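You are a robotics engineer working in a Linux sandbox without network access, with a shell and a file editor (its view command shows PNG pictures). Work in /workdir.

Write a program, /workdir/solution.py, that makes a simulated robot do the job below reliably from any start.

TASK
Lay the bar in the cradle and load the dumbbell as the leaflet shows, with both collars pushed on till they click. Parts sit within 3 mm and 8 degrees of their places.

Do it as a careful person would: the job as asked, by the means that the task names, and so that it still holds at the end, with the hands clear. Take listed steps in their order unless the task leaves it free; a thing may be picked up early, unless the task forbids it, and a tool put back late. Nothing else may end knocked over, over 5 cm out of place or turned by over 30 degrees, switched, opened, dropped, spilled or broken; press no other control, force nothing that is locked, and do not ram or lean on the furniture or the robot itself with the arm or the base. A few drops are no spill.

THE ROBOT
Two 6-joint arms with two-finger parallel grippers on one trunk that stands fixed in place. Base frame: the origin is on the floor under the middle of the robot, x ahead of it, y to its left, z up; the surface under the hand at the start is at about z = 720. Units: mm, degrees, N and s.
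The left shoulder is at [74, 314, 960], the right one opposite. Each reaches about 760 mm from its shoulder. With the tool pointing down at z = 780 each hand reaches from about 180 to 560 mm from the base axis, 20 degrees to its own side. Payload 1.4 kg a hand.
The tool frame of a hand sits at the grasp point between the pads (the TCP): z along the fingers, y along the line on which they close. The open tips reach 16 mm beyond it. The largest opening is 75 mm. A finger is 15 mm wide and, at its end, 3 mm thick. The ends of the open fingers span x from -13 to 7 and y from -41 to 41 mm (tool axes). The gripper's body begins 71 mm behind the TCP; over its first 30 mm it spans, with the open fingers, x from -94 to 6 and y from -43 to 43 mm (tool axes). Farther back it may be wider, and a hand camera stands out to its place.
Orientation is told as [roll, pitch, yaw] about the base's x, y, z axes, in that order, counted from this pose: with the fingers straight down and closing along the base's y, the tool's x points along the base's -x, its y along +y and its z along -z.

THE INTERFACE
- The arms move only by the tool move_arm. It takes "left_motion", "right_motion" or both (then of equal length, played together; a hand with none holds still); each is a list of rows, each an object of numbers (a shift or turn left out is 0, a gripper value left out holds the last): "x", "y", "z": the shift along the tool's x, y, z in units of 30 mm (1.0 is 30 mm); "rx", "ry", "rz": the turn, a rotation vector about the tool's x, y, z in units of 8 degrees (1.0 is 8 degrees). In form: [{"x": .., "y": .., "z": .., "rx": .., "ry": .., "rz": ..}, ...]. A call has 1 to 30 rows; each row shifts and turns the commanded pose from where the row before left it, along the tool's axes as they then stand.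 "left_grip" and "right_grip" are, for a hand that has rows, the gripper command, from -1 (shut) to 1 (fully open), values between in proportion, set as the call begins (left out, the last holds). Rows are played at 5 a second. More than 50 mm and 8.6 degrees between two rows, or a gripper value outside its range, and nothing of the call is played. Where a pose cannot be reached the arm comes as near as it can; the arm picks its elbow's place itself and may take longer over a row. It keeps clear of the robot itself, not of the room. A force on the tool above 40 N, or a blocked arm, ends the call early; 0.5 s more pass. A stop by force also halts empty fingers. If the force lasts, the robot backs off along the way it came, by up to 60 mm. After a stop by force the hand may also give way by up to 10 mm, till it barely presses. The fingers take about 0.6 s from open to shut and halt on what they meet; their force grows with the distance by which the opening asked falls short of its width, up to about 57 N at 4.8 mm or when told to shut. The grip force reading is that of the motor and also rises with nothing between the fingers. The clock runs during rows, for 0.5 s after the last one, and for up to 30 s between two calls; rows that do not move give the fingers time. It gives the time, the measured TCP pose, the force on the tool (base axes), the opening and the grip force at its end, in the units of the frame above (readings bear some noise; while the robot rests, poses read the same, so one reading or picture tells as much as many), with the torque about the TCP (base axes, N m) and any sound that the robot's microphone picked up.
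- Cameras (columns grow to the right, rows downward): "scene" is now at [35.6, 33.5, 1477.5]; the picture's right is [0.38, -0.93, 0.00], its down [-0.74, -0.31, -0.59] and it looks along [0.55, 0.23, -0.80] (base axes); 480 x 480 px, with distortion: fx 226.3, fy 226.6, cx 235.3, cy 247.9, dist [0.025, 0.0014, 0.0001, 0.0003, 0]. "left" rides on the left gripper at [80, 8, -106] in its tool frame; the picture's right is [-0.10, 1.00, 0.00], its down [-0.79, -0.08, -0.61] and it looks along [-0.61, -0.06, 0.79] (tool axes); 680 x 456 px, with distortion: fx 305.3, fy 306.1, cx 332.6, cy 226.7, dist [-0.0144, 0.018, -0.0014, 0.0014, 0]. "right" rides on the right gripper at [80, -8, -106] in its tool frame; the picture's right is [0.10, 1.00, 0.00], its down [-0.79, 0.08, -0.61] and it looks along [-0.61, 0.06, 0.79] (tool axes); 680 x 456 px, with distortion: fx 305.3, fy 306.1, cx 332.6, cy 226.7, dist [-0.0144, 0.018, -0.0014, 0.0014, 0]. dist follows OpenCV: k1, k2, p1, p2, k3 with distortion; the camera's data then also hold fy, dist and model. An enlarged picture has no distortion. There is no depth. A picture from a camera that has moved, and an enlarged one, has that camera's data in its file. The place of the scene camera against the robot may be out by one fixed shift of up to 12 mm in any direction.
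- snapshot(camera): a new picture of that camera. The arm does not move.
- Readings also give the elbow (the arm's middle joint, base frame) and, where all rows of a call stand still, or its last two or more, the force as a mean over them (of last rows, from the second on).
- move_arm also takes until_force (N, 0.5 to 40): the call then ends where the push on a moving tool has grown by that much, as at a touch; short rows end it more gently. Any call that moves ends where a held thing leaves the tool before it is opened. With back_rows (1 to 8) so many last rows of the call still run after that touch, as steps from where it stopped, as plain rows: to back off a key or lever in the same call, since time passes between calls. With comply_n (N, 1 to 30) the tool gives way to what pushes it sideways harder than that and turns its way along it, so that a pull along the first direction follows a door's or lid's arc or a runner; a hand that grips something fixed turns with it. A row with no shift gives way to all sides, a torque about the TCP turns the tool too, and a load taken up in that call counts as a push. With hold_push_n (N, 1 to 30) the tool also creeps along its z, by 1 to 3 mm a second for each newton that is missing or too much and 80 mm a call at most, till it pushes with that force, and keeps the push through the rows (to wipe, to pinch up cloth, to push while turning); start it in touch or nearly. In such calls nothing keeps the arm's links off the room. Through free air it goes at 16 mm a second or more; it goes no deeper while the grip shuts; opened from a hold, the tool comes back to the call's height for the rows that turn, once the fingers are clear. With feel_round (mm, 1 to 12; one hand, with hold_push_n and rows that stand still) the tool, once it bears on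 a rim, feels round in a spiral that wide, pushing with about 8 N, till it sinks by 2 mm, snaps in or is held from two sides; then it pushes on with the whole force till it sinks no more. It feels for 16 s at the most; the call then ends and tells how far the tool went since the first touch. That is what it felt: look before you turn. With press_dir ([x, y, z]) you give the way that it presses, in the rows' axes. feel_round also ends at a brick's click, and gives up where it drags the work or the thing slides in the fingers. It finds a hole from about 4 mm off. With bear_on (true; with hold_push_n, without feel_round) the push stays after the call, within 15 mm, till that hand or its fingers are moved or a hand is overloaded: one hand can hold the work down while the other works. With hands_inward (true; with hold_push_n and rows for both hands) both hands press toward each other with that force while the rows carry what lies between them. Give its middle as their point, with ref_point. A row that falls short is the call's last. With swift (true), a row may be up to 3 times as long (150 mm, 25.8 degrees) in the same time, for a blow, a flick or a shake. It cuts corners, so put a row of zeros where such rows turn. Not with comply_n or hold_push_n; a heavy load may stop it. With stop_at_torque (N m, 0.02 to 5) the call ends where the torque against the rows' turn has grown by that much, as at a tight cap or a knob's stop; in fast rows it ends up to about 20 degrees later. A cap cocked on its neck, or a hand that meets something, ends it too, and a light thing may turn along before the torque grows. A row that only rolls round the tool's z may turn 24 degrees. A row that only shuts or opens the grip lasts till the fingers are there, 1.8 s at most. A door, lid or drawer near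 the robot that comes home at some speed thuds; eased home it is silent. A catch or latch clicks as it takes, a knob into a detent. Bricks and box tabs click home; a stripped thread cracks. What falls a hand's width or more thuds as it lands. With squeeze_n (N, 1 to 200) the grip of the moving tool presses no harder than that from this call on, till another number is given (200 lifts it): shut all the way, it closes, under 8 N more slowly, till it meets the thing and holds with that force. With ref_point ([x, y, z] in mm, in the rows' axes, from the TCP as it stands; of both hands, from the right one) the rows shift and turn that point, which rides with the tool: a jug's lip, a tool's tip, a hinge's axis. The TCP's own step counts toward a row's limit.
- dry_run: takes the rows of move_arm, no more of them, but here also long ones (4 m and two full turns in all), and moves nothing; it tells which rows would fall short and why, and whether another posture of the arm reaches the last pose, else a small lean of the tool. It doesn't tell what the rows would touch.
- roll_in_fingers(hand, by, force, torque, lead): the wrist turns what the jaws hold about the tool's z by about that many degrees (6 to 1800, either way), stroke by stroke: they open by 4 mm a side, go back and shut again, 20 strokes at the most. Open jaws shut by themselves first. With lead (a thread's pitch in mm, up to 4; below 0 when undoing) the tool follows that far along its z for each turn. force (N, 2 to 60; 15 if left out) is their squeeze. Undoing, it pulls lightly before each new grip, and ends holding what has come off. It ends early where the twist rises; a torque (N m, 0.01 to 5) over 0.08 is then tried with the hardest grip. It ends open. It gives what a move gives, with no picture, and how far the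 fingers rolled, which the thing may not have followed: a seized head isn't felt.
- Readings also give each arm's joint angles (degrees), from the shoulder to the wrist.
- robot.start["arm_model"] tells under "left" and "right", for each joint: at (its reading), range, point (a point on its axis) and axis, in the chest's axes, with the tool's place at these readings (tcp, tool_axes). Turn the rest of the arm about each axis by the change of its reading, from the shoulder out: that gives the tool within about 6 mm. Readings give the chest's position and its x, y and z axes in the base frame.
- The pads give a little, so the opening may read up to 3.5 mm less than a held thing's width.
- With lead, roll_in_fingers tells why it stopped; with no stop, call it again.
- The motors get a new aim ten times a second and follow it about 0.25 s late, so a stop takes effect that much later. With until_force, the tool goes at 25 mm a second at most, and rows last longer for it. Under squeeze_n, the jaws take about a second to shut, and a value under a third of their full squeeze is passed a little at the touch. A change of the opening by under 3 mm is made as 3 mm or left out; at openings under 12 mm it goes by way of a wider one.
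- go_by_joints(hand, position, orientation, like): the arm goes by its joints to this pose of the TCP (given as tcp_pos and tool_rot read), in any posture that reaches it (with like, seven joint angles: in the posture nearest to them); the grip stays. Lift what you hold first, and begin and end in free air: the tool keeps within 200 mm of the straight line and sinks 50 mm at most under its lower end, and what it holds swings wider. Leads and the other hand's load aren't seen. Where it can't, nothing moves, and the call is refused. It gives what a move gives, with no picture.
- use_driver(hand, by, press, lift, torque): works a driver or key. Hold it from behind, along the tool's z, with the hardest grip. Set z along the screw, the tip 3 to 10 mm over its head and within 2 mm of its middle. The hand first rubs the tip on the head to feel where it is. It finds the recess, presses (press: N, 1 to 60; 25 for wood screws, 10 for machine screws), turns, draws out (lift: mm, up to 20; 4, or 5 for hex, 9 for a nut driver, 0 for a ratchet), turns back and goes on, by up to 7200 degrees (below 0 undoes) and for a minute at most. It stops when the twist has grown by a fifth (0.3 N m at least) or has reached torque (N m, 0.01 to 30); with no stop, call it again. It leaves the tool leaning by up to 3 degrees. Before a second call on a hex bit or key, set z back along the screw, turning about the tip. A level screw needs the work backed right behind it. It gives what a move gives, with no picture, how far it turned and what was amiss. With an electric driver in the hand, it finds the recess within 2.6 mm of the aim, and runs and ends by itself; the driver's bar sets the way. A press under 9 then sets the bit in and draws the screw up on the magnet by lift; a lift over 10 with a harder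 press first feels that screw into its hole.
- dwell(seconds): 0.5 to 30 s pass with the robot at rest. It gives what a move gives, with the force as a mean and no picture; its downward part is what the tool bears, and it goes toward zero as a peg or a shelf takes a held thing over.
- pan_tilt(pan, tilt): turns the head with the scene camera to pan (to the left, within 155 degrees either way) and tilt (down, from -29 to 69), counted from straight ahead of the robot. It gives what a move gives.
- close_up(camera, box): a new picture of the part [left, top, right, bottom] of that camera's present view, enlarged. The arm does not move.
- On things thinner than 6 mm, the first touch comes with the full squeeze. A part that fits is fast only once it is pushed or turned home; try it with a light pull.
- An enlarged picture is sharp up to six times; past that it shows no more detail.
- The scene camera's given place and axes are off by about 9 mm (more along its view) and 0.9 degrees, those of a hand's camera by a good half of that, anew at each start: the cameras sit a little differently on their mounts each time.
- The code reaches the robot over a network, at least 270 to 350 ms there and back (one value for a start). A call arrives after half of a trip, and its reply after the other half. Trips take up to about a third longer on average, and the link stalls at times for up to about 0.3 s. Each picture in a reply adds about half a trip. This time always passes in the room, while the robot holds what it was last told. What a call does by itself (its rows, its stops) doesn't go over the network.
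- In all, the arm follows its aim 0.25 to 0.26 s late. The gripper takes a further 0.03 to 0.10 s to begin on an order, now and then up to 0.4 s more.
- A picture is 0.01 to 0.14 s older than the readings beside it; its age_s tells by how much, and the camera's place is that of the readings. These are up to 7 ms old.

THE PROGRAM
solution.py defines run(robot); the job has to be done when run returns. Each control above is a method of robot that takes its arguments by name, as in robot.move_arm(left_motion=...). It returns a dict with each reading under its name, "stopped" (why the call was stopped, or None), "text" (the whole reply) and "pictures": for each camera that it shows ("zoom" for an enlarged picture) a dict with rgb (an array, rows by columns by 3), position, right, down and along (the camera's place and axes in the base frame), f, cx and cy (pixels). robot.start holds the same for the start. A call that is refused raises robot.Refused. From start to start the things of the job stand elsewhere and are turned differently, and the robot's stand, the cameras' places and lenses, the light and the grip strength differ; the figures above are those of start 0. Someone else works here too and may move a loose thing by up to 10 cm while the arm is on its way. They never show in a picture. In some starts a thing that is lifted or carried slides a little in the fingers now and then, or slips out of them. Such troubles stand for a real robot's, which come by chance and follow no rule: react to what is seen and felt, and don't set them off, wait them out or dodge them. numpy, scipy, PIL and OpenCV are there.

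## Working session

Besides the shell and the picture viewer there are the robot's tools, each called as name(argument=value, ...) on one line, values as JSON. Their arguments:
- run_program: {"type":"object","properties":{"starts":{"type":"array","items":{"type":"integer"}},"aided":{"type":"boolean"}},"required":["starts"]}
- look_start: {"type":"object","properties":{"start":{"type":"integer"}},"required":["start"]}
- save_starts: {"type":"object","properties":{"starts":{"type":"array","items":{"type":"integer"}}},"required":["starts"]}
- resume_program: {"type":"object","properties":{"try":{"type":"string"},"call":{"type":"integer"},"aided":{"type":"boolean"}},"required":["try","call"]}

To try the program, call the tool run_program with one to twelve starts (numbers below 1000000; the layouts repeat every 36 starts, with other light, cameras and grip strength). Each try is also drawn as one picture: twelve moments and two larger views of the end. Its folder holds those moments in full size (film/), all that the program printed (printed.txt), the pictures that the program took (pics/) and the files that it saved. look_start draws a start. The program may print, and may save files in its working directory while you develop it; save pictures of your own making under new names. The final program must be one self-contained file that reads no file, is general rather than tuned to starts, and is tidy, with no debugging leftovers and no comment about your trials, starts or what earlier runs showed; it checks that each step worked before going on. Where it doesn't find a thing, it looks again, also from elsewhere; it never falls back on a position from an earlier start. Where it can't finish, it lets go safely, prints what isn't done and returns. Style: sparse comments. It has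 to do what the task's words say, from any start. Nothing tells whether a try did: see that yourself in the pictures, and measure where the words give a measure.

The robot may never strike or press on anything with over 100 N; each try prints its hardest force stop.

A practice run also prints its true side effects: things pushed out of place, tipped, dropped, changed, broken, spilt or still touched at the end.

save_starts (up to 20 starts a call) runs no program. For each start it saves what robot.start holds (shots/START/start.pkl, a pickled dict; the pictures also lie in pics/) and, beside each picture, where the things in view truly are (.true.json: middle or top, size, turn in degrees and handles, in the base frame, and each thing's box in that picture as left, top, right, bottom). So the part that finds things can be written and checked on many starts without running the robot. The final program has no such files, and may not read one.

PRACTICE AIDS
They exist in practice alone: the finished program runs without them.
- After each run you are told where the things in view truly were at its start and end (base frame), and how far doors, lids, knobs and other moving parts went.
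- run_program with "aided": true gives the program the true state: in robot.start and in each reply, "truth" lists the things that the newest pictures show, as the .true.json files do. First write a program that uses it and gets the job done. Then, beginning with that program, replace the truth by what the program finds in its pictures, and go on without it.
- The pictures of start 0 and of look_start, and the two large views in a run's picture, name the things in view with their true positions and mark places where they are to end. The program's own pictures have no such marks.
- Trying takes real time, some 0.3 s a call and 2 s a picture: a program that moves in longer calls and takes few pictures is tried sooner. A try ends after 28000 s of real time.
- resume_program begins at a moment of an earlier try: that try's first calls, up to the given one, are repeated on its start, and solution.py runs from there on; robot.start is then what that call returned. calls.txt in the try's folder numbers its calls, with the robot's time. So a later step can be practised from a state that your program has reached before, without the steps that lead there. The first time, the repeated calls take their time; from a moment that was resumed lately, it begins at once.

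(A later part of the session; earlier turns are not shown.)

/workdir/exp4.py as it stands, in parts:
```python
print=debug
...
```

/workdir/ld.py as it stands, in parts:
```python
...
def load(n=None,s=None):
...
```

```bash
cd /workdir && cat src/g_job.py src/h_run.py
```

```text
# ---------------------------------------------------------------- the job

WORK_AREA = ((230, 700), (-340, 660))
WIDE_AREA = ((230, 780), (-600, 660))


class Job:
    def __init__(self, robot):
        self.robot = robot
        self.world = World(robot)
        self.left, self.right = self.arms = list(self.world.arms.values())
        self.calibrated, self.active, self.failed, self.dropped = set(), self.left, [], False
        self.faults = (Trouble, robot.Refused, ValueError)

    # ---- moving and looking

    def other(self, arm):
        return self.right if arm is self.left else self.left

    def travel(self, arm, T, opening=None):
        arm.take_command()
        arm.follow(Planner(self.world, arm).route(T), opening)

    def park(self, arm):
        T = pose([170, 540 * arm.sign, 1000], hand_rot(50 * arm.sign, 0))
        if gap(arm.T, T)[0] > 50:
            self.travel(arm, T)

    def best_arm(self, cost):
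        """The least cost that an arm's planner gives, and that arm. One that keeps failing makes way."""
        costs = [(cost(Planner(self.world, arm, alone=True)) + 3 * (arm is not self.active), arm) for arm in self.arms]
        return min(costs, key=lambda pair: pair[0] + 0.6 * DETOUR * max(0, self.failed.count(pair[1]) - 1))

    def use(self, arm):
        self.park(self.other(arm))
        self.active = arm
        if arm not in self.calibrated and self.world.cradle.known:
            self.calibrate(arm)
            self.calibrated.add(arm)

    def overview(self, points, pan=10, tilt=56):
        for arm in self.arms:
            self.park(arm)
        self.robot.pan_tilt(pan=pan, tilt=tilt)
        self.world.take("scene")
        return self.world.take("scene", points)

    def survey(self):
        world, view = self.world, self.overview(box([260, 800], [-340, 620], [TABLE]))
        world.search(view, world.leaflet, ((500, 830), (-50, 400)))
        for thing in sorted(world.marks, key=lambda t: t is not world.bar):
            world.search(view, thing, WORK_AREA)
        # A collar's outline hardly tells its turn from afar, but it stands in line with the plates of its rest.
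        for collar, plate in itertools.product(world.parts[COLLAR], world.parts[YELLOW] + world.parts[BLUE]):
            x, y, _ = abs(apply(inv(plate.T), collar.centre))
            if collar.known and plate.known and x < 30 and y < 140:
                collar.put(pose(collar.centre, plate.T[:3, :3]), spread(1, 1), collar.rates())
                collar.mark_slot()

    def hover(self, arm, spot, distance=150, turn=0, least_lean=0):
        """Point the hand's camera at a spot of the table."""
        middle, planner = np.r_[spot[:2], TABLE + 30], Planner(self.world, arm)
        heading = np.degrees(np.arctan2(*(middle - arm.chain.point[0])[1::-1]))
        options = []
        for swing, lean, more in itertools.product((0, 1), range(least_lean, 66, 5), range(0, 400, 25)):
            yaw = heading if swing else heading / 2 + turn
            T = pose(middle, hand_rot(yaw, lean)) @ pose(-(distance + more) * EZ)
            options.append((planner.strain(T) + 5 * swing + lean / 50 + more / 10, T))
        free = (T for _, T in sorted(options, key=first) if planner.clearance(T, OPEN) > 12)
        self.travel(arm, next(free, arm.T), OPEN)

    def calibrate(self, arm):
        """Learn how the arm's readings and its camera are off, from views of the things."""
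        world = self.world
        plates = [t.centre for t in world.parts[BLUE if arm is self.left else YELLOW] if t.known]
        for turn, distance in ((0, 200), (25 * arm.sign, 150)):
            self.hover(arm, np.mean([world.cradle.centre] * 2 + plates, axis=0), distance, turn, 30)
            view = world.take(arm.side)
            world.observe_fingers(view)
            world.register(view)
            for thing in world.marks:
                if thing.known:
                    world.observe(view, thing)

    def locate(self, thing):
        """Seek a lost thing from the head, then with each hand's camera all over the table."""
        world = self.world
        for area, pan, tilt in ((WORK_AREA, 10, 56), (WIDE_AREA, 0, 50)):
            if world.search(self.overview(box(*area, [TABLE]), pan, tilt), thing, area, True):
                debug("located", thing.name, world.offset(thing), thing.axis, thing.in_slot)
                return
        for arm, ys in ((self.left, (480, 280, 80)), (self.right, (-80, -280))):
            self.use(arm)
            for spot in box((350, 560), ys, [TABLE]):
                self.hover(arm, spot, 230)
                world.look(arm.side)
                if self.spot(arm, thing, spot):
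                    return
        raise Trouble(f"the {thing.name} is not found")

    def sight(self, arm, thing, play=5.0):
        """Whether the hand's camera finds a thing at or near its believed place."""
        world = self.world
        thing.loosen(0.3, [0.4, 0, 0.4])
        if world.bar.end is not None:
            world.bar.loosen([0.4, 0.4, 0], [0, 0, 0.3])
        return world.look(arm.side, thing, play) or world.observe(world.whole[arm.side], thing, 12)

    def spot(self, arm, thing, near):
        """Whether a thing can be made out, however it lies, around a place in the hand's last picture."""
        world, view = self.world, self.world.whole[arm.side]
        thing.known = bool(world.search(view, thing, [(c - 125, c + 125) for c in near[:2]], True)
                           and world.observe(view, thing))
        debug("spot", thing.name, thing.known, world.offset(thing), thing.axis, thing.in_slot)
        return thing.known

    def find(self, arm, thing):
        """Look at a thing that lies about. Tells whether it was where it was believed to be."""
        sighted, believed = self.sight(arm, thing), thing.T
        if thing.holder or sighted and (thing.kind is not COLLAR or thing.support > 0.82):
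            return sighted
        if not self.spot(arm, thing, thing.centre):
            thing.refuted.append(believed[:3, 3])
            raise Trouble(f"the {thing.name} is not where it was")
        return gap(believed, thing.T)[0] < 5 and abs(thing.axis @ believed[:3, 1]) > 0.99

    def watch(self, arm):
        """See how the held thing lies in the fingers, between which it may have slid or swung."""
        world, thing = self.world, arm.held
        if self.sight(arm, thing):
            return
        held = thing.block.value
        world.filter.loosen(thing.block, thing.slack(4))
        for swing in (6, -6, 12, -12, 20, -20, 30, -30, 0):
            thing.block.value = pose(R=about(EY, swing)) @ held
            if world.observe(world.whole[arm.side], thing):
                debug("swing", swing)
                return
        debug("unseen")
        if not arm.holds():
            raise Trouble(f"the {thing.name} is no longer in the hand")

    # ---- gripping

    def seize(self, arm, thing, end=None):
        world = self.world

        def grasp(back=0):
            return hold.hand(thing.centre, thing.axis, turn) @ pose(-back * EZ)
        for back in (80, 50, 50, 50):
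            planner = Planner(world, arm)
            _, hold, turn = planner.grasp(thing, end)
            if hold:
                self.travel(arm, grasp(back if planner.strain(grasp(back)) < 15 else 50), OPEN)
            else:
                self.hover(arm, thing.centre, back + 80)
            if self.find(arm, thing) and back == 50:
                break
        else:
            raise Trouble(f"the {thing.name} is not clearly seen")
        if not hold:
            raise Trouble(f"the {thing.name} cannot be gripped as it lies")
        arm.slide(grasp(30), 4, opening=hold.width + 14)
        arm.settle(grasp(30), grasp(48), 3)
        if arm.miss(grasp(30)) > 8:
            raise Trouble(f"the hand does not line up with the {thing.name}")
        arm.slide(grasp(), 5)
        self.sight(arm, thing)
        arm.settle(grasp(), grasp(16), 2)
        arm.grip(0)
        debug(thing.name, "opening", arm.opening, apply(inv(arm.T), thing.centre) - hold.at)
        if abs(arm.opening + 1 - hold.width) > 3.5:
            raise Trouble(f"the fingers missed the {thing.name}")
        aside = apply(inv(arm.T), thing.centre)[1] - hold.at[1]
        drawn = aside - np.clip(aside, -1.5, 1.5)
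        thing.pass_to(arm, spread(1, [2, 0, 2]) * (1 + drawn ** 2 / 8))
        thing.block.value = shifted(thing.block.value, -drawn * EY)
        thing.hold, thing.in_slot, thing.refuted = hold, False, []
        arm.held, arm.set_down = thing, arm.T
        for other in world.things:
            if other.in_slot:
                other.loosen([1, 1, 0], [0, 0, 0.7])

    def pick(self, arm, thing, end):
        self.seize(arm, thing, end)
        arm.bears = thing.kind.weight
        arm.slide(shifted(arm.T, 45 * EZ), 6)
        self.watch(arm)

    def release(self, arm):
        thing = arm.held
        arm.push, arm.bears, arm.way = np.zeros(3), 0, np.zeros(6)
        arm.follow([arm.q], free=False)
        if thing.holder is arm:
            thing.pass_to(None, spread(0.5, [1, 0, 1]))
        arm.held = None
        arm.grip(arm.opening + (6 if arm.opening < 20 and not thing.holder else 12))
        arm.slide(arm.T @ pose(-50 * EZ), 6)

    def put_down(self, arm, T):
        self.travel(arm, shifted(T, 45 * EZ))
        arm.slide(T, 3, free=False)
        self.release(arm)

    def hand_over(self, giver, end):
        """Pass a part to the other hand, for a better hold."""
        world, thing, taker = self.world, giver.held, self.other(giver)
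        self.use(giver)
        self.travel(giver, Planner(world, giver).offer(thing))
        self.watch(giver)
        self.active = taker
        self.seize(taker, thing, end if Planner(world, taker).grasp(thing, end)[1] else None)
        T = pose(world.cradle.centre - 105 * EX, hand_rot(0, 20))
        lowest = apply(T @ thing.block.value, thing.kind.shape.points)[:, 2].min()
        taker.bears, taker.set_down = thing.kind.weight, shifted(T, (TABLE + 2 - lowest) * EZ)
        with contextlib.suppress(Trouble):
            taker.follow([taker.q], free=False)
        self.release(giver)
        taker.slide(taker.T @ pose(-40 * EZ), 6)
        self.park(giver)
        self.watch(taker)

    # ---- putting things in place

    def carrier(self, arm, end):
        """Gives the tool pose that has the held thing at a place, told from the seated bar's middle."""
        thing = arm.held
        cost, turn = Planner(self.world, arm).placement(thing.kind, thing.hold, end)
        if turn is None:
            raise Trouble(f"the {arm.side} arm cannot bring the {thing.name} to its place")
        debug(arm.side, "lean", round(np.degrees(np.arctan2(turn[0, 2], -turn[2, 2]))), round(cost, 1))

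        def at(x=0.0, y=0.0, z=0.0, tilt=0.0):
            held, frame = thing.block.value, self.world.frame() @ pose([x, y * (end or 1), z], about(EX, tilt))
            return Hold(held[:3, 3], held[:3, 1]).hand(frame[:3, 3], frame[:3, 1], turn)
        return at

    def line_up(self, arm, at, place, run_up, within):
        """Look and correct till the held thing is at a place."""
        for _ in range(3):
            arm.settle(at(*place), at(*np.add(place, run_up)), within)
            self.watch(arm)
            if arm.miss(at(*place)) < 1.3 * within:
                break

    def lay_bar(self, arm):
        world, bar = self.world, self.world.bar
        at = self.carrier(arm, 0)
        self.travel(arm, at(z=50))
        self.watch(arm)
        for low in (0, 1, -1, 0):
            self.line_up(arm, at, (0, 0, 22), (0, 0, 18), 2.5 if low else 1.1)
            before = world.offset(bar)  # dev
            if low:
                # One shoulder goes down first, beside its post, and is drawn against it.
                arm.slide(at(0, 8 * low, 24, -6 * low), 3)
                arm.slide(at(0, 8 * low, 11, -6 * low), 3, free=False)
                debug("low", world.offset(bar), bar.axis)
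                arm.push = -low * world.cradle.axis
                arm.slide(at(0, -4 * low, 11, -6 * low), 2, free=False)
                debug("drawn", world.offset(bar), bar.axis)
            arm.slide(at(0, -4 * low, 1 if low else 5), 3, free=False)
            arm.push = np.zeros(3)
            debug("peck", low, before, world.offset(bar), bar.axis)
            if world.offset(bar)[2] < 9.5:
                break
        else:
            raise Trouble("the bar does not go into the cradle")
        arm.bears -= 1
        arm.slide(at(z=-1), 2, free=False)
        self.watch(arm)
        self.release(arm)
        self.sight(arm, bar)
        debug("bar", world.offset(bar))
        if norm(world.offset(bar)) > 5:
            raise Trouble("the bar does not lie in the cradle")
        bar.put(world.frame(), spread([0.6, 0.6, 0.3], [0.1, 0.01, 0.6]), world.cradle.rates())
        bar.end, bar.home = 0, True

    def make_room(self, end):
        """Draw a plate rest a little aside if it bars the way onto a sleeve."""
        world = self.world
        parts = [t for t in world.things if t.in_slot and end * world.offset(t)[1] > 0]
        bodies = [t.slot for t in parts] + [t for t in parts if t.kind is not BLUE]
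        way = apply(world.frame(), np.vstack([BLUE.shape.few + end * (BAR_END + y) * EY for y in range(-35, 16, 10)]))

        def room(shift):
            return min((t.kind.shape.distance(apply(inv(t.T), way - shift)).min() for t in bodies), default=99)
        if room(0) > 3:
            return
        shifts = [about(EZ, angle) @ EX * mm for mm in range(10, 32, 3) for angle in range(0, 360, 15)]
        shift = max(shifts, key=lambda s: min(room(s), 11) - norm(s) / 20)
        thing = min(parts, key=lambda t: norm(world.offset(t)))
        arm = self.best_arm(lambda planner: planner.grasp(thing)[0])[1]
        self.use(arm)
        self.seize(arm, thing)
        before, goal = thing.T, shifted(arm.T, shift)
        arm.slide(goal, 4, free=False)
        for force in np.arange(1, 9, 0.5):
            debug("drag", force, shift, thing.centre - before[:3, 3], thing.axis)
            if (thing.centre - before[:3, 3]) @ unit(shift) > norm(shift) - 4:
                break
            arm.tug(goal, force * unit(shift))
        self.release(arm)
        thing.in_slot = True
        moved = thing.T @ inv(before)
        for part in parts:
            T = thing.T if part is thing else moved @ part.T
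            part.put(upright(T, part.slot.centre[2] - TABLE), spread([4, 4, 0.5], [1, 0.1, 3]), thing.rates())
        self.find(arm, thing)
        debug("room", room(0))

    def thread(self, arm, end):
        world, thing = self.world, arm.held
        kind, at = thing.kind, self.carrier(arm, end)
        mouth = BAR_END + kind.half

        def depth():
            return end * world.offset(thing)[1]
        # The way to the far end leads low past the front of the cradle rather than over the bar.
        planner = Planner(world, arm)
        for y, x in itertools.product((-60, 80), (-85, -100, -115)):
            T = at(x, y, kind.radius - 8)
            if depth() < y - 20 and planner.strain(T) < 15 and planner.clearance(T, arm.opening, carried=thing) > 15:
                self.travel(arm, T)
        self.travel(arm, at(0, mouth + 8, kind.radius + 25))
        self.watch(arm)
        arm.slide(at(0, mouth + 8), 6)
        planner = Planner(world, arm)
        run_up = max(((0, 18, 0), (0, 12, 12), (0, 4, 18)), key=lambda r: min(
            8, planner.clearance(at(0, mouth + 3 + r[1], r[2]), arm.opening, [world.bar], thing)))
        # The camera judges distance worst, so later tries aim nearer and farther.
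        sight = unit(apply(inv(world.frame()), arm.camera[:3, 3] + kind.radius * EZ)[::2])
        for attempt in range(14):
            x, z = aim = (0, -2, 2, -4, 4, -7, -10)[attempt // 2] * sight
            if attempt % 2:
                turns = np.linspace(0, 6 * np.pi, 26)
                spiral = (2 + turns / 3) * [np.sin(turns), np.cos(turns)]
                middle = aim - 0.7 * (world.offset(thing)[::2] - aim)
                path = [arm.joints_for(at(x, mouth - 14, z)) for x, z in [*(middle + spiral.T), aim]]
            else:
                self.line_up(arm, at, (x, mouth + 3, z), run_up, 1.4)
                path = arm.line(at(x, mouth - 14, z), 3)
            before = world.offset(thing)  # dev
            arm.follow(path, free=False)
            self.watch(arm)
            debug("  try", before, world.offset(thing))
            if depth() < mouth - 7:
                break
        else:
            arm.slide(at(0, mouth + 7), 6)
            raise Trouble(f"the {thing.name} does not go onto the sleeve")
        # A finger is in the way of the yellow plate's last stretch.
        goal = seat(kind) + (12 if kind is YELLOW else 0)
        for force in (0.5, 2, 4):
            arm.push = -force * end * world.bar.axis
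            arm.slide(at(0, goal), 3, free=False)
            debug("  push", force, world.offset(thing))
            if depth() < goal + (1.5 if kind is BLUE else 5):
                break
        self.release(arm)
        self.hang(thing, end, depth(), 1.5)
        thing.home = self.sight(arm, thing, 0) and kind is BLUE and depth() < seat(kind) + 1.5
        debug(thing.name, world.offset(thing))

    def hang(self, thing, end, depth, doubt):
        """Believe a part to be on a sleeve."""
        bar = self.world.bar
        thing.put(bar.T @ pose([0, end * depth, -0.8]), spread([0.6, doubt, 0.6], [2 * doubt, 0.01, 2 * doubt]),
                  bar.rates())
        thing.end = end

    def press(self, thing):
        """Squeeze a part home along the sleeve, with the other finger behind the bar's shoulder."""
        world, kind, end = self.world, thing.kind, thing.end
        hold = Hold([0.5, 0, TIP + GRIP + 1], EY, seat(kind) + kind.half - GRIP_END)

        def span():
            return max(hold.width, end * world.offset(thing)[1] + kind.half - GRIP_END)

        def place():
            return end * (GRIP_END + span() / 2) * EY

        def at(back=0):
            return hold.hand(apply(world.bar.T, place()), world.bar.axis, turn) @ pose(-back * EZ)
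        cost, arm = self.best_arm(lambda planner: planner.posture(hold, [place()])[0])
        self.use(arm)
        turn = Planner(world, arm).posture(hold, [place()])[1]
        if turn is None:
            raise Trouble(f"no arm can press the {thing.name} home")
        self.travel(arm, at(55), OPEN)
        self.sight(arm, thing, 0)
        arm.slide(at(18), 5, opening=span() + 14)
        arm.settle(at(18), at(36), 2.5)
        arm.slide(at(), 3, free=False)
        clicks = arm.clicks
        arm.grip(0, 6)
        over = arm.opening - hold.width
        debug("press", arm.side, round(cost, 1), apply(inv(world.bar.T) @ arm.T, hold.at), round(over, 1), "snap" * (arm.clicks - clicks))
        thing.home = -3.5 < over < (1.5 if arm.clicks > clicks else 0.7)
        for part in world.marks if thing.home else ():
            if part.end == end:
                self.hang(part, end, seat(part.kind), 0.5)
        arm.grip(span() + 14)
        arm.slide(at(55), 6)
        thing.loosen([0, 0 if thing.home else 4, 0], 0)
        if not self.sight(arm, thing, 0) and over < -3.5:
            thing.known, thing.end = False, None
            raise Trouble(f"the {thing.name} has come off the sleeve")
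        if not thing.home:
            raise Trouble(f"the {thing.name} does not go home")

    # ---- the steps

    def mount(self, kind):
        """Put one thing of a kind in its place, with the arm that does it best."""
        world = self.world
        things = [t for t in world.marks if t.kind is kind]
        ends = [end for end in ((0,) if kind is BAR else (1, -1)) if all(t.end != end for t in things)]
        if not any(t.known and t.end is None for t in things):
            self.locate(next(t for t in things if not t.known))
        loose = sorted((t for t in things if t.known and t.end is None),
                       key=lambda t: (not t.holder, abs(world.offset(t)[1])))

        @functools.cache
        def plan(thing, end):
            if thing.holder:
                return Planner(world, thing.holder).placement(kind, thing.hold, end)[0], thing.holder
            return self.best_arm(lambda planner: planner.fetch(thing, end))

        def effort(order):
            return sum(min(plan(t, end)[0], 500) - end * world.offset(t)[1] / 10 for t, end in zip(loose, order))
        thing, end = loose[0], min(itertools.permutations(ends), key=effort)[0]
        cost, arm = plan(thing, end)
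        debug("plan", arm.side, end, round(min(cost, 999)))
        if not thing.holder:
            if cost >= DETOUR and self.other(arm) not in self.calibrated:
                self.use(self.other(arm))
            self.use(arm)
            self.pick(arm, thing, end if cost < DETOUR else None)
        for _ in range(0 if kind is BAR else 2):
            if Planner(world, thing.holder).placement(kind, thing.hold, end)[1] is None:
                self.hand_over(thing.holder, end)
        self.use(thing.holder)
        if kind is BAR:
            self.lay_bar(thing.holder)
        else:
            self.thread(thing.holder, end)

    def advance(self, kind):
        """Get one more thing of a kind home."""
        def unseated():
            return [t for t in self.world.marks if t.end is not None and not t.home]
        if not unseated():
            self.mount(kind)
        for thing in unseated():
            self.press(thing)

    def tidy(self, thing, place):
        """Put a stand back if something that fell has knocked it aside."""
        if not thing.known:
            self.locate(thing)
        arm = thing.holder or self.best_arm(lambda planner: planner.grasp(thing)[0])[1]
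        self.use(arm)
        if not thing.holder:
            self.hover(arm, thing.centre)
            self.find(arm, thing)
        place = min(place, place @ pose(R=about(EZ, 180)), key=lambda T: gap(T, thing.T)[1])
        if not thing.holder and np.greater(gap(place, thing.T), (35, 20)).any():
            self.pick(arm, thing, None)
        debug("tidy", gap(place, thing.T))
        if thing.holder:
            self.put_down(arm, place @ inv(thing.block.value))

    def recover(self, arm):
        """Get the hand clear after a step has failed, and see what has become of its load."""
        world, thing = self.world, arm.held
        arm.push = np.zeros(3)
        if not thing:
            arm.grip(arm.opening + 14)
            if arm.T[2, 3] < TABLE + 140 or self.other(arm).held:
                arm.slide(arm.T @ pose(-40 * EZ), 6)
            return
        arm.grip(0)
        x, y, z = world.offset(thing)
        end, threaded = int(np.sign(y)), BAR_END + thing.kind.half - abs(y)
        on_sleeve = world.bar.home and np.hypot(x, z) < 12 and threaded > -8
        if arm.holds():
            if on_sleeve:
                arm.slide(shifted(arm.T, end * (threaded + 14) * world.bar.axis), 4, free=False)
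            arm.slide(shifted(arm.T, np.clip(TABLE + 125 - thing.centre[2], 0, 45) * EZ), 6)
            return
        self.release(arm)
        if on_sleeve and threaded > thing.kind.half:
            self.hang(thing, end, abs(y), 4)
        else:
            self.dropped = True
            thing.loosen(5, 5)
            self.hover(arm, thing.centre)
            world.look(arm.side)
            self.spot(arm, thing, thing.centre)

    def persist(self, step, *arguments):
        self.failed = []
        while True:
            try:
                return step(*arguments)
            except self.faults:
                self.failed.append(self.active)
                debug("TROUBLE", repr(sys.exc_info()[1])[8:])
                with contextlib.suppress(*self.faults):
                    self.recover(self.active)
                if len(self.failed) > 6:
                    raise

    def work(self):
        world = self.world
        self.persist(self.survey)
        if not world.cradle.known:
            self.persist(self.locate, world.cradle)
        self.persist(self.advance, BAR)
        for end in (1, -1):
            self.persist(self.make_room, end)
        for kind, parts in world.parts.items():
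            while not all(part.home for part in parts):
                self.persist(self.advance, kind)
        if self.dropped and world.bar_rest.support:
            self.persist(self.tidy, world.bar_rest, world.bar_rest.T)

    def empty_hands(self):
        for arm in self.arms:
            if arm.held:
                self.use(arm)
                self.put_down(arm, arm.set_down)

    def finish(self):
        """Leave the hands empty and clear, and tell what a last look finds amiss."""
        world = self.world
        with contextlib.suppress(*self.faults):
            self.persist(self.empty_hands)
        with contextlib.suppress(*self.faults):
            view = self.persist(self.overview, apply(world.frame(), box([-90, 90], [-140, 140], [-70, 50])))
            for thing in world.marks:
                if thing.home or thing is world.cradle:
                    thing.loosen(1, [2, 0, 2])
                    thing.home = world.observe(view, thing) is not False
                    debug("last", thing.name, thing.merit)
        for thing in world.marks:
            if thing.kind.radius and not thing.home:
                print(f"Not done: a {thing.name} is not seen in its place.")
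        if sum(arm.clicks for arm in self.arms) < 2:
            print("Not done: fewer than two collars were heard to click.")


def run(robot):
    job = Job(robot)
    try:
        job.work()
    except job.faults as trouble:
        print(f"The job cannot be finished: {trouble}.")
    job.finish()
```

```bash
cd /workdir && ls -d */ | tail -20; ls *048*/ 2>/dev/null | head; find . -maxdepth 2 -name "048_start219" ; cat src/dev.py; cat build.sh final.py ed.py
```

```text
pics/
runs/
shots/
src/
src_v1/
src_v2/
src_v3/
src_v4/
src_v5/
src_v6/
start0/
tmp/
./runs/048_start219
import sys, pickle, time, traceback
np.set_printoptions(precision=2,suppress=True,linewidth=170)
LOG=[]; TRACE=[]
class Rec:
    def __init__(s, robot):
        s._r=robot; s.start=robot.start; s.Refused=robot.Refused; s.n=0; s.truth=robot.start.get('truth')
        LOG.append(('start',{},s._strip(robot.start)))
    def _strip(s,r):
        d={k:v for k,v in r.items() if k not in('pictures',)}
        d['pictures']={c:{k:v for k,v in p.items() if k!='rgb'} for c,p in r.get('pictures',{}).items()}
        return d
    def __getattr__(s,name):
        f=getattr(s._r,name)
        def g(**kw):
            r=f(**kw); s.n+=1
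            if r.get('truth'): s.truth=r['truth']
            LOG.append((name,kw,s._strip(r)))
            return r
        return g
def note(tag,**kw): LOG.append(('note',tag,kw))
def devrun(fn):
    def run(robot):
        try: fn(Rec(robot))
        except Exception as e: debug(repr(e),[(f.name,f.lineno) for f in traceback.extract_tb(e.__traceback__)][2:])
        finally: pickle.dump(LOG,open('log.pkl','wb'))
    return run
def _overlay(w,view):
    im=view.rgb.clip(0,255).astype(np.uint8)[...,::-1].copy(); eye=w.eye(view)
    for t in w.things:
        M=inv(eye)@t.T; p,_=w.outliner(view,t)(M)
        for u,v in view.project(apply(M,p))[::2]+0.5: im[int(v),int(u)]=(0,255,0)
    return im
def _hook():
    look=World.look; follow=Arm.follow; observe=World.observe; take=World.take
    def _take(w,camera,points=None):
        w._view=take(w,camera,points); return w._view
    def _look(w,camera,*a,**k):
        r=look(w,camera,*a,**k)
        cv2.imwrite('ov_%03d.jpg'%w.robot.n,_overlay(w,w._view),[1,92])
        note('look',n=w.robot.n,camera=camera,things=[(t.name,t.T.copy(),getattr(t,'merit',None)) for t in w.marks],truth=w.robot.truth,arm={s:a.T for s,a in w.arms.items()})
        return r
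    def _follow(a,path,*x,**k):
        try: return follow(a,path,*x,**k)
        finally: note('follow',n=a.robot.n,side=a.side,want=path[-1],got=a.q.copy(),wantT=a.pose_at(path[-1]),gotT=a.T,way=a.way.copy(),lead=a.lead.copy(),rows=len(path),held=a.held and a.held.name)
    World.look=_look; Arm.follow=_follow; World.take=_take
_hook()
_OUT=None
def debug(*a):
    global _OUT
    _OUT=_OUT or open('out.txt','w')
    _OUT.write('%d '%sum(e[0]!='note' for e in LOG[1:])+' '.join(str(x.round(1) if isinstance(x,np.ndarray) and abs(x).max()>1.01 else x) for x in a)+'\n'); _OUT.flush()
def dump_state(w):
    ts=w.marks+w.others
    return pickle.dumps(dict(values=[b.value for b in w.filter.blocks],cov=w.filter.cov.astype(np.float64),table=w.table,
      things=[dict({k:v for k,v in vars(t).items() if k not in('filter','kind','block','holder','hold','slot')},holder=t.holder and t.holder.side,hold=t.hold and vars(t.hold)) for t in ts],
      arms={s:dict({k:v for k,v in vars(a).items() if isinstance(v,(np.ndarray,float,int,bool))},held=a.held and ts.index(a.held)) for s,a in w.arms.items()}))
def load_state(w,st):
    st=pickle.loads(st); ts=w.marks+w.others
    for b,v in zip(w.filter.blocks,st['values']): b.value=v
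    w.filter.cov=st['cov']; w.table=st['table']
    for t,d in zip(ts,st['things']):
        vars(t).update(d); t.holder=w.arms.get(d['holder']); t.hold=d['hold'] and Hold(**d['hold'])
    for s,d in st['arms'].items():
        vars(w.arms[s]).update(d); w.arms[s].held=d['held'] and ts[d['held']]
def _hook2():
    take=World.take
    def _take(w,camera,points=None):
        note('state',n=w.robot.n+1,state=dump_state(w)); return take(w,camera,points)
    World.take=_take
_hook2()
#!/bin/bash
cd /workdir; cat src/[a-h]_*.py src/dev.py ${1:-exp.py} > solution.py; python3 -c "import solution"
import glob,re
s=''.join(open(f).read() for f in sorted(glob.glob('/workdir/src/[a-h]_*.py')))
s=''.join(l for l in s.splitlines(True) if not (l.strip().startswith('debug(') or l.rstrip().endswith('# dev') or 'thing.merit' in l))
open('/workdir/solution.py','w').write(s)
import solution
print(len(s.splitlines()),'lines; longest',max(map(len,s.splitlines())))
def sub(f,a,b,cnt=1):
    s=open(f).read(); assert a in s,(f,a); open(f,'w').write(s.replace(a,b,cnt))
def between(f,a,b,new):
    s=open(f).read(); i=s.index(a); j=s.index(b,i) if b else len(s); open(f,'w').write(s[:i]+new+s[j:])
```

```bash
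cd /workdir && cat src/a_base.py src/f_plan.py
```

```text
import contextlib
import functools
import itertools
import types

import cv2
import numpy as np
from scipy.spatial import ConvexHull
from scipy.spatial.transform import Rotation

EX, EY, EZ = np.eye(3)
DOWN = np.diag([-1.0, 1.0, -1.0])
TABLE = 720.0


# ---------------------------------------------------------------- poses

def unit(v):
    v = np.asarray(v, float)
    return v / np.maximum(np.linalg.norm(v, axis=-1, keepdims=True), 1e-12)


def norm(v):
    return float(np.linalg.norm(v))


def first(items):
    return items[0]


def rot(vec):
    return cv2.Rodrigues(np.asarray(vec, float).reshape(3, 1))[0]


def rotvec(R):
    return Rotation.from_matrix(R).as_rotvec()


def about(axis, degrees):
    return rot(unit(axis) * np.radians(degrees))


def pose(p=(0, 0, 0), R=None):
    T = np.eye(4)
    T[:3, 3] = p
    if R is not None:
        T[:3, :3] = R
    return T


def inv(T):
    return pose(-T[:3, :3].T @ T[:3, 3], T[:3, :3].T)


def apply(T, points):
    return np.asarray(points, float) @ T[:3, :3].T + T[:3, 3]


def shifted(T, by):
    return pose(T[:3, 3] + by, T[:3, :3])


def gap(A, B):
    """Distance (mm) and angle (degrees) between two poses."""
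    c = (np.trace(A[:3, :3].T @ B[:3, :3]) - 1) / 2
    return norm(A[:3, 3] - B[:3, 3]), float(np.degrees(np.arccos(np.clip(c, -1, 1))))


def blend(A, B, s):
    turn = rotvec(A[:3, :3].T @ B[:3, :3])
    return pose(A[:3, 3] + s * (B[:3, 3] - A[:3, 3]), A[:3, :3] @ rot(s * turn))


def upright(T, height):
    """The pose at a height over the table with the y axis of T made level."""
    return pose([*T[:2, 3], TABLE + height], rot(EZ * np.arctan2(-T[0, 1], T[1, 1])))


def hand_rot(yaw, lean):
    """Fingers down, leant forward by lean, then turned about the vertical."""
    return about(EZ, yaw) @ about(EY, -lean) @ DOWN


# ---------------------------------------------------------------- kinematics

class Chain:
    """Six-joint model of one arm; angles in radians."""

    def __init__(self, start, side):
        m = start["arm_model"][side]
        use = [0, 1, 3, 4, 5, 6]
        chest = np.array(start["chest position"], float)
        self.at = np.radians(m["at"])[use]
        self.range = np.radians(m["range"])[use]
        self.range[2, 0] += np.radians(16.5)  # keeps the elbow off full stretch
        self.point = np.array(m["point"], float)[use] + chest
        self.axis = unit(np.array(m["axis"], float)[use])
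        R = Rotation.from_matrix(np.array(m["tool_axes"]).T).as_matrix()
        self.tool = pose(m["tcp"] + chest, R)
        p, a = self.point, self.axis
        wrist = p[5] + a[5] * ((p[4] - p[5]) @ a[5])
        self.wrist = apply(inv(self.tool), wrist)
        out = np.cross(a[1], EZ)
        self.heading = np.arctan2(out[1], out[0])
        flat = [complex((x - p[0]) @ out, x[2]) for x in (p[1], p[2], p[3], wrist)]
        self.shoulder = flat[0]
        self.links = np.diff(flat)
        self.sign5 = np.sign(a[4] @ np.cross(R[:, 2], a[1]))
        self.sign6 = np.sign(a[5] @ R[:, 2])
        self.wrist_at = self._wrist_angles(R, a[1])

    @staticmethod
    def _wrist_angles(R, across):
        n = np.cross(across, R[:, 2])
        return np.array([np.arcsin(np.clip(R[:, 2] @ across, -1, 1)), np.arctan2(-n @ R[:, 1], n @ R[:, 0])])

    def frames(self, q):
        T = np.eye(4)
        points, axes = [], []
        for p, a, d in zip(self.point, self.axis, q - self.at):
            points.append(apply(T, p))
            axes.append(T[:3, :3] @ a)
            R = rot(a * d)
            T = T @ pose(p - R @ p, R)
        return T @ self.tool, np.array(points), np.array(axes)

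    def fk(self, q):
        return self.frames(q)[0]

    def jacobian(self, q, at=None):
        T, points, axes = self.frames(q)
        at = T[:3, 3] if at is None else at
        return np.vstack([np.cross(axes, at - points).T, axes.T])

    def ik(self, T):
        """Joint angles for a tool pose, or None where the arm is too short."""
        R = T[:3, :3]
        w = apply(T, self.wrist)
        dx, dy = w[:2] - self.point[0][:2]
        heading = np.arctan2(dy, dx)
        out = np.array([np.cos(heading), np.sin(heading), 0])
        last = complex(R[:, 2] @ out, R[2, 2])
        l1, l2, l3 = abs(self.links)
        reach = complex(np.hypot(dx, dy), w[2]) - l3 * last / abs(last) - self.shoulder
        c = (abs(reach) ** 2 - l1 * l1 - l2 * l2) / (2 * l1 * l2)
        if abs(c) > 1:
            return None
        bend = np.exp(-1j * np.arccos(c))
        upper = reach / (l1 + l2 * bend)
        turn = -np.angle(np.array([upper, upper * bend, last]) / self.links)
        d5, d6 = self._wrist_angles(R, np.array([-out[1], out[0], 0])) - self.wrist_at
        q = self.at + [(heading - self.heading) * self.axis[0][2], turn[0], turn[1] - turn[0],
                       turn[2] - turn[1], d5 * self.sign5, d6 * self.sign6]
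        mid = self.range.mean(1)
        return (q - mid + np.pi) % (2 * np.pi) - np.pi + mid

    def margin(self, q):
        """Degrees to the nearest joint end."""
        if q is None:
            return -90.0
        return float(np.degrees(min((q - self.range[:, 0]).min(), (self.range[:, 1] - q).min())))


# ---------------------------------------------------------------- planning

DETOUR = 200
TRUNK_ROOM = 245


class Hold:
    """How a round thing lies in the hand: its centre and its axis in the tool frame."""

    def __init__(self, at, along, width=0.0, cost=0.0):
        self.at, self.along, self.width, self.cost = np.array(at, float), unit(along), width, cost

    def turn(self, axis, roll):
        """The tool's rotation for the thing's axis, rolled about it from fingers down."""
        def frame(along, down):
            side = unit(np.cross(along, down if abs(along @ down) < 0.999 else EX))
            return np.c_[along, side, np.cross(along, side)]
        return about(axis, roll) @ frame(axis, -EZ) @ frame(self.along, EZ).T

    def hand(self, centre, axis, like):
        """The tool pose for the thing's centre and axis whose rotation is nearest to a given one."""
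        along = like @ self.along
        normal = np.cross(along, axis) * np.sign(along @ axis)
        R = rot(unit(normal) * np.arcsin(min(norm(normal), 1))) @ like
        return pose(centre - R @ self.at, R)


def holds(kind, to_pass_on):
    if kind is BAR:
        alongs = [(pitch, about(EY, pitch) @ EX) for pitch in (0, 15, -15, 30, -30, 40)]
        return [Hold([-3, 0, 4] + s * along, along, 2 * GRIP, abs(pitch) / 8 + abs(s) / 2)
                for pitch, along in alongs for s in range(-24, 25, 8)]
    if kind is COLLAR:
        pitches = (60, 10), (75, 12), (0, 0), (20, 1), (45, 6), (120, 10), (132, 5), (145, 1)
        return [Hold([-2, 0, 9], about(EY, -pitch) @ EX, 2 * kind.radius, cost)
                for pitch, cost in (pitches[:2] if to_pass_on else pitches)]
    if kind is BAR_REST:
        return [Hold([0, side * 47, TIP + 9], EY, 11.6) for side in (1, -1)]
    spots = [(-2, 40, 0), (12, 39, 2), (22, 35, 5)] if kind is BLUE else [(-2, 35, 0), (12, 33, 2), (25, 18, 5)]
    # A plate that lies flat is taken by its hole and its rim.
    web = kind.radius - 10
    return ([Hold([x, 0, z], EY, 2 * kind.half, cost) for x, z, cost in spots]
            + [Hold([-3, side * (10 + web / 2), TIP - 9] + kind.half * along, along, web, 60 + 20 * along[0])
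               for side in (1, -1) for along in (about(EY, slant) @ EZ for slant in (0, 20, 38))])


def seat(kind):
    """How far from the bar's middle a part's centre belongs."""
    order = [BLUE, YELLOW, COLLAR]
    return SHOULDER + sum(2 * k.half for k in order[:order.index(kind)]) + kind.half


class Planner:
    """Reach and clearance of one arm among the things as they now lie."""

    def __init__(self, world, arm, alone=False):
        self.world, self.arm, self.solve = world, arm, arm.solver()
        bodies = [(t, t.kind.shape, t.T) for t in world.things if t.holder is not arm]
        bodies += [(other, other.shape(), other.T) for other in world.arms.values() if other is not arm and not alone]
        self.bodies = [(body, shape, inv(T), apply(T, shape.few)) for body, shape, T in bodies]

    def strain(self, *poses, care=0.2):
        """A cost that grows near the joints' ends and with a stretched elbow, which makes the hand unsteady."""
        worst = 0.0
        for T in poses:
            q = self.solve(T)
            margin = self.arm.chain.margin(q)
            if margin < 3 or norm(T[:2, 3]) < TRUNK_ROOM:
                return np.inf
            stretch = max(0.0, 85 - np.degrees(q[2]))
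            worst = max(worst, max(0.0, 25 - margin) ** 2 / 25 + care * (stretch / 15) ** 2)
        return worst

    def clearance(self, T, opening, but=(), carried=None):
        """The least distance of the hand, and of what it carries, from the table and the things."""
        shapes = [(self.arm.shape(opening), T)]
        if carried:
            shapes.append((carried.kind.shape, T @ carried.block.value))
        # Behind the fingers, the hand stays over the low clutter that is not modelled.
        hand = shapes[0][0].few
        least = apply(T, hand[hand[:, 2] < -60])[:, 2].min() - TABLE - 30
        for shape, at in shapes:
            points = apply(at, shape.few)
            least = min(least, points[:, 2].min() - TABLE + 3)
            for body, solid, into, others in self.bodies:
                if body not in but:
                    near = apply(into, points)
                    near = near[np.linalg.norm(near, axis=1) < solid.radius + 45]
                    if len(near):
                        least = min(least, solid.distance(near).min(), shape.distance(apply(inv(at), others)).min())
        return least

    def posture(self, hold, places, signs=(1, -1), check=True):
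        """The best cost and tool rotation with which a hold lines up with the bar at the given places."""
        frame = self.world.frame()
        axis, hand = frame[:3, 1], self.arm.shape(hold.width).few
        options = []
        for sign in signs:
            for roll in range(-60, 61, 5):
                R = hold.turn(sign * axis, roll)
                poses = [hold.hand(centre, axis, R) for centre in apply(frame, places)]
                cost = self.strain(*poses, care=1) + ((-sign * roll - 25) / 20) ** 2
                if cost < np.inf and apply(poses[0], hand)[:, 2].min() > TABLE + 34:
                    options.append((cost, R, poses))
        best, mounted = (np.inf, None), [t for t in self.world.things if t.end is not None]
        for cost, R, poses in sorted(options, key=first):
            if cost >= best[0]:
                break
            room = min(self.clearance(T, hold.width + 8, mounted) for T in poses) if check else 8
            if room > 0:
                best = min(best, (cost + max(0.0, 8 - room) ** 2 / 8, R), key=first)
        return best

    def placement(self, kind, hold, end, check=True):
        """The best cost and tool rotation with which a thing so held can go to its place."""
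        if kind in PLATES and hold.along[2]:
            return np.inf, None
        if kind is not BAR:
            places = [(0, end * y, 0) for y in (seat(kind) - 3, BAR_END + kind.half + 15)]
            return self.posture(hold, places, (-end,) if kind is COLLAR else (1, -1), check)
        fingers = finger_shape(hold.width).points
        for roll in (0, 25, 50):
            seated = hold.hand(SEAT_HEIGHT * EZ, EY, hold.turn(EY, roll))
            if CRADLE.shape.distance(apply(seated, fingers)).min() < 3:
                return np.inf, None
        return self.posture(hold, [(0, 0, 0), (0, 0, 12), (0, 0, 30)], check=check)

    def grasp(self, thing, end=None):
        """The best cost, hold and tool rotation for gripping a thing and taking it to an end of the bar."""
        options, level = [], norm(thing.axis[:2])
        for hold in holds(thing.kind, end is None):
            placing = 0 if end is None else self.placement(thing.kind, hold, end, False)[0]
            for sign in (1, -1) if placing < np.inf else ():
                for roll in range(-75, 76, 5) if level > 0.7 and not thing.holder else range(-180, 180, 10):
                    T = hold.hand(thing.centre, thing.axis, hold.turn(sign * thing.axis, roll))
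                    cost = self.strain(T, shifted(T, 45 * EZ), T @ pose(-50 * EZ))
                    cost += hold.cost + placing + (roll * level / (30 if thing.kind in PLATES else 15)) ** 2
                    options.append((cost, hold, T))
        best = (np.inf, None, None)
        for cost, hold, T in sorted(options, key=first):
            if cost >= best[0]:
                break
            room = min(self.clearance(T @ pose(-back * EZ), hold.width + 10, [thing]) for back in (0, 25, 50))
            if room > -2:
                best = min(best, (cost + max(0.0, 9 - room) ** 2 / 3, hold, T[:3, :3]), key=first)
        return best

    def fetch(self, thing, end):
        """The cost of bringing a thing to an end of the bar, of passing it on, or of only going to look at it."""
        cost = self.grasp(thing, end)[0]
        if cost == np.inf and thing.kind is not BAR:
            cost = DETOUR + self.grasp(thing)[0]
        return min(cost, 2 * DETOUR + norm(thing.centre - self.arm.chain.point[0]) / 10)

    def offer(self, thing):
        """The tool pose that holds a part out between the arms, with the hand on its own side."""
        side, hold = self.arm.sign, thing.hold
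        axis = unit((1, -4 * side, -1) if thing.kind is COLLAR else (2, 0, 1) if hold.along[1] else (0, -side, -1))
        poses = [hold.hand(np.array([410, 0, TABLE + 195]), axis, hold.turn(sign * axis, roll))
                 for sign in (1, -1) for roll in range(0, 360, 10)]
        return min(poses, key=lambda T: self.strain(T, T @ pose(-50 * EZ)) - side * T[1, 3] / 2)

    def route(self, goal):
        """Joint angles, one set a row, of a free way to a pose."""
        arm = self.arm
        ends = [(arm.T, arm.q), (goal, arm.joints_for(goal))]
        rooms = [self.clearance(T, arm.opening, carried=arm.held) for T, _ in ends]

        def raised(T, q, height):
            inward = unit((arm.chain.point[0] - T[:3, 3]) * [1, 1, 0])
            for back in (0, 15, 30, 60):
                over = self.solve(shifted(T, max(0, height - T[2, 3]) * EZ + back * inward))
                if arm.chain.margin(over) > 3:
                    return over
            return q

        best = (-np.inf, None)
        for height in range(int(min(T[2, 3] for T, _ in ends)), 1030, 25):
            stops = [arm.q, raised(*ends[0], height), raised(*ends[1], height), ends[1][1]]
            path = []
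            for a, b in zip(stops, stops[1:]):
                n = int(max(gap(arm.chain.fk(a), arm.chain.fk(b))[0] / 22, abs(b - a).max() / 0.085) + 0.9)
                path += [a + (b - a) * (k + 1) / n for k in range(n)]
            spare = 0.0
            for T in map(arm.pose_at, path):
                wanted = min(22, *(room - 3 + 0.2 * gap(T, E)[0] for room, (E, _) in zip(rooms, ends)))
                spare = min(spare, self.clearance(T, arm.opening, carried=arm.held) - wanted)
                if spare < best[0]:
                    break
            if spare > best[0] + 1:
                best = (spare, path or stops[-1:])
            if spare > -3:
                break
        if best[0] < -18:
            raise Trouble(f"there is no free way for the {arm.side} arm")
        return best[1]
```

```bash
cd /workdir && python3 - <<'E'
import pickle,glob,re,collections
L=pickle.load(open('runs/048_start219/log.pkl','rb'))
calls=[e for e in L if e[0] not in('note',)]
for i in range(311,322):
    n,kw,r=calls[i]
    print(i,n,{k:(len(v) if isinstance(v,list) else v) for k,v in kw.items()}, r.get('stopped'), r['text'][:330].replace('\n',' | '))
    print('   ',r.get('left_joint angles'))
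print(calls[317][2].keys())
c=collections.Counter()
for f in sorted(glob.glob('runs/04[3-8]*/log.pkl')):
    try: L=pickle.load(open(f,'rb'))
    except Exception as e: continue
    k=0
    for e in L:
        if e[0]!='note':
            t=e[2].get('text','')
            if 'short by' in t or 'out of reach' in t:
                print(f,k,e[0],re.findall(r'[^\n]*(?:short by|out of reach)[^\n]*',t)[0][:250])
            k+=1
E
```

```text
311 move_arm {'left_motion': 10} None clock: 848.7 | left_tcp_pos: [547.1, -129.6, 755.7] | left_tool_rot: [-0.5, -42.3, -48.6] | left_force: [-10.4, 10.2, 4.1] | left_ft_torque: [-0.1, 0.0, -0.07] | left_opening: 40.7 | left_grasp_force: 0.0 | left_joint angles: [40.3, 76.1, 0.0, 41.5, 20.5, 83.9, -6.2] | left_elbow: [271.1, 121.1, 1023.9] | right_tcp_pos: [162.1, -554.5, 999.1] | rig
    [40.3, 76.1, 0.0, 41.5, 20.5, 83.9, -6.2]
312 snapshot {'camera': 'left'} None taken
    None
313 move_arm {'left_motion': 12} None clock: 853.1 | left_tcp_pos: [547.1, -130.9, 755.4] | left_tool_rot: [-0.9, -42.1, -48.0] | left_force: [-6.9, 7.4, 4.5] | left_ft_torque: [-0.06, 0.06, -0.07] | left_opening: 40.7 | left_grasp_force: 0.1 | left_joint angles: [40.3, 77.0, 0.0, 39.5, 21.7, 84.0, -5.7] | left_elbow: [271.2, 119.9, 1019.0] | right_tcp_pos: [161.8, -554.7, 999.2] | rig
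    [40.3, 77.0, 0.0, 39.5, 21.7, 84.0, -5.7]
314 move_arm {'left_motion': 12} None clock: 856.4 | left_tcp_pos: [547.3, -131.3, 755.1] | left_tool_rot: [-0.9, -41.7, -48.1] | left_force: [-10.1, 9.7, 5.5] | left_ft_torque: [-0.05, -0.01, -0.04] | left_opening: 40.7 | left_grasp_force: 0.1 | left_joint angles: [40.4, 77.9, 0.0, 37.6, 23.1, 84.0, -5.8] | left_elbow: [271.9, 120.2, 1015.1] | right_tcp_pos: [161.7, -554.7, 999.2] | r
    [40.4, 77.9, 0.0, 37.6, 23.1, 84.0, -5.8]
315 move_arm {'left_motion': 12} None clock: 859.7 | left_tcp_pos: [545.5, -130.3, 754.8] | left_tool_rot: [-0.9, -41.5, -48.3] | left_force: [-10.4, 9.7, 6.4] | left_ft_torque: [-0.11, 0.04, 0.01] | left_opening: 40.7 | left_grasp_force: 0.0 | left_joint angles: [40.4, 77.3, 0.0, 38.8, 22.8, 83.9, -5.9] | left_elbow: [270.9, 120.1, 1018.0] | right_tcp_pos: [161.6, -554.7, 999.2] | rig
    [40.4, 77.3, 0.0, 38.8, 22.8, 83.9, -5.9]
316 move_arm {'left_motion': 4, 'left_grip': -1.0} None clock: 861.6 | left_tcp_pos: [545.6, -133.0, 756.0] | left_tool_rot: [-0.6, -41.9, -48.8] | left_force: [-3.6, 3.0, 6.3] | left_mean force: [-4.48, 4.31, 6.13] | left_ft_torque: [-0.01, 0.12, 0.0] | left_opening: 0.0 | left_grasp_force: 36.4 | left_joint angles: [40.6, 77.4, 0.0, 38.4, 22.7, 84.0, -6.2] | left_elbow: [271.1, 119.0, 1017.2] | right_
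    [40.6, 77.4, 0.0, 38.4, 22.7, 84.0, -6.2]
317 move_arm {'left_motion': 4, 'left_grip': -0.6266666666666667} None clock: 863.7 | left_tcp_pos: [547.5, -132.6, 758.7] | left_tool_rot: [-0.6, -42.2, -48.7] | left_force: [2.8, -1.3, -0.3] | left_mean force: [2.17, -1.6, -0.03] | left_ft_torque: [0.05, 0.01, -0.03] | left_opening: 14.0 | left_grasp_force: 0.0 | left_joint angles: [40.5, 77.2, 0.0, 38.4, 22.5, 83.9, -6.1] | left_elbow: [271.0, 120.0, 1018.1] | left
    [40.5, 77.2, 0.0, 38.4, 22.5, 83.9, -6.1]
318 move_arm {'left_motion': 10} None clock: 866.6 | left_tcp_pos: [523.7, -101.8, 771.6] | left_tool_rot: [-1.2, -45.0, -48.1] | left_force: [7.6, -7.5, -3.1] | left_ft_torque: [0.08, 0.03, 0.06] | left_opening: 14.0 | left_grasp_force: 0.1 | left_joint angles: [39.4, 61.3, 0.0, 69.3, 4.9, 82.7, -6.2] | left_elbow: [253.9, 140.1, 1087.0] | right_tcp_pos: [161.4, -554.4, 999.4] | right
    [39.4, 61.3, 0.0, 69.3, 4.9, 82.7, -6.2]
319 move_arm {'left_motion': 6, 'left_grip': 1.0} None clock: 869.8 | left_tcp_pos: [508.4, -80.6, 799.0] | left_tool_rot: [-0.9, -44.7, -47.8] | left_force: [3.1, -4.4, -2.5] | left_ft_torque: [-0.1, 0.02, 0.01] | left_opening: 75.0 | left_grasp_force: 0.1 | left_joint angles: [38.8, 52.7, 0.0, 79.3, 3.8, 82.7, -6.5] | left_elbow: [239.2, 155.9, 1120.0] | right_tcp_pos: [161.4, -554.3, 999.4] | right_
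    [38.8, 52.7, 0.0, 79.3, 3.8, 82.7, -6.5]
320 move_arm {'left_motion': 4, 'left_grip': 1.0} None clock: 871.5 | left_tcp_pos: [508.2, -80.1, 798.8] | left_tool_rot: [-0.9, -44.6, -47.9] | left_force: [5.2, -4.7, -3.1] | left_mean force: [4.57, -4.48, -2.66] | left_ft_torque: [-0.1, -0.05, 0.04] | left_opening: 75.0 | left_grasp_force: 0.0 | left_joint angles: [38.7, 52.6, 0.0, 79.3, 3.9, 82.7, -6.5] | left_elbow: [239.2, 155.9, 1120.0] | right
    [38.7, 52.6, 0.0, 79.3, 3.9, 82.7, -6.5]
321 move_arm {'left_motion': 10} None clock: 874.4 | left_tcp_pos: [477.5, -42.0, 799.9] | left_tool_rot: [-2.3, -45.5, -46.5] | left_force: [6.0, -5.1, -2.2] | left_ft_torque: [0.07, 0.09, 0.09] | left_opening: 75.0 | left_grasp_force: 0.0 | left_joint angles: [37.1, 43.1, 0.0, 97.8, -5.8, 81.0, -6.7] | left_elbow: [220.1, 179.0, 1152.9] | right_tcp_pos: [161.3, -554.3, 999.5] | right
    [37.1, 43.1, 0.0, 97.8, -5.8, 81.0, -6.7]
dict_keys(['stopped', 'text', 'clock', 'left_tcp_pos', 'left_tool_rot', 'left_force', 'left_mean force', 'left_ft_torque', 'left_opening', 'left_grasp_force', 'left_joint angles', 'left_elbow', 'left hand out of reach, approached as far as the arm can', 'right_tcp_pos', 'right_tool_rot', 'right_force', 'right_mean force', 'right_ft_torque', 'right_opening', 'right_grasp_force', 'right_joint angles', 'right_elbow', "left joints allow a turn about the tool's z of", 'chest position', 'chest axes', 'head pan, tilt', 'truth', 'pictures'])
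runs/047_start223/log.pkl 8 move_arm left hand out of reach, approached as far as the arm can: row 16 (row 16: the arm would meet the robot's body; short by 7.0 mm and 1.0 degrees)
runs/048_start219/log.pkl 317 move_arm left hand out of reach, approached as far as the arm can: row 1 (row 1: the arm is stretched; short by 0.0 mm and 5.0 degrees)
```

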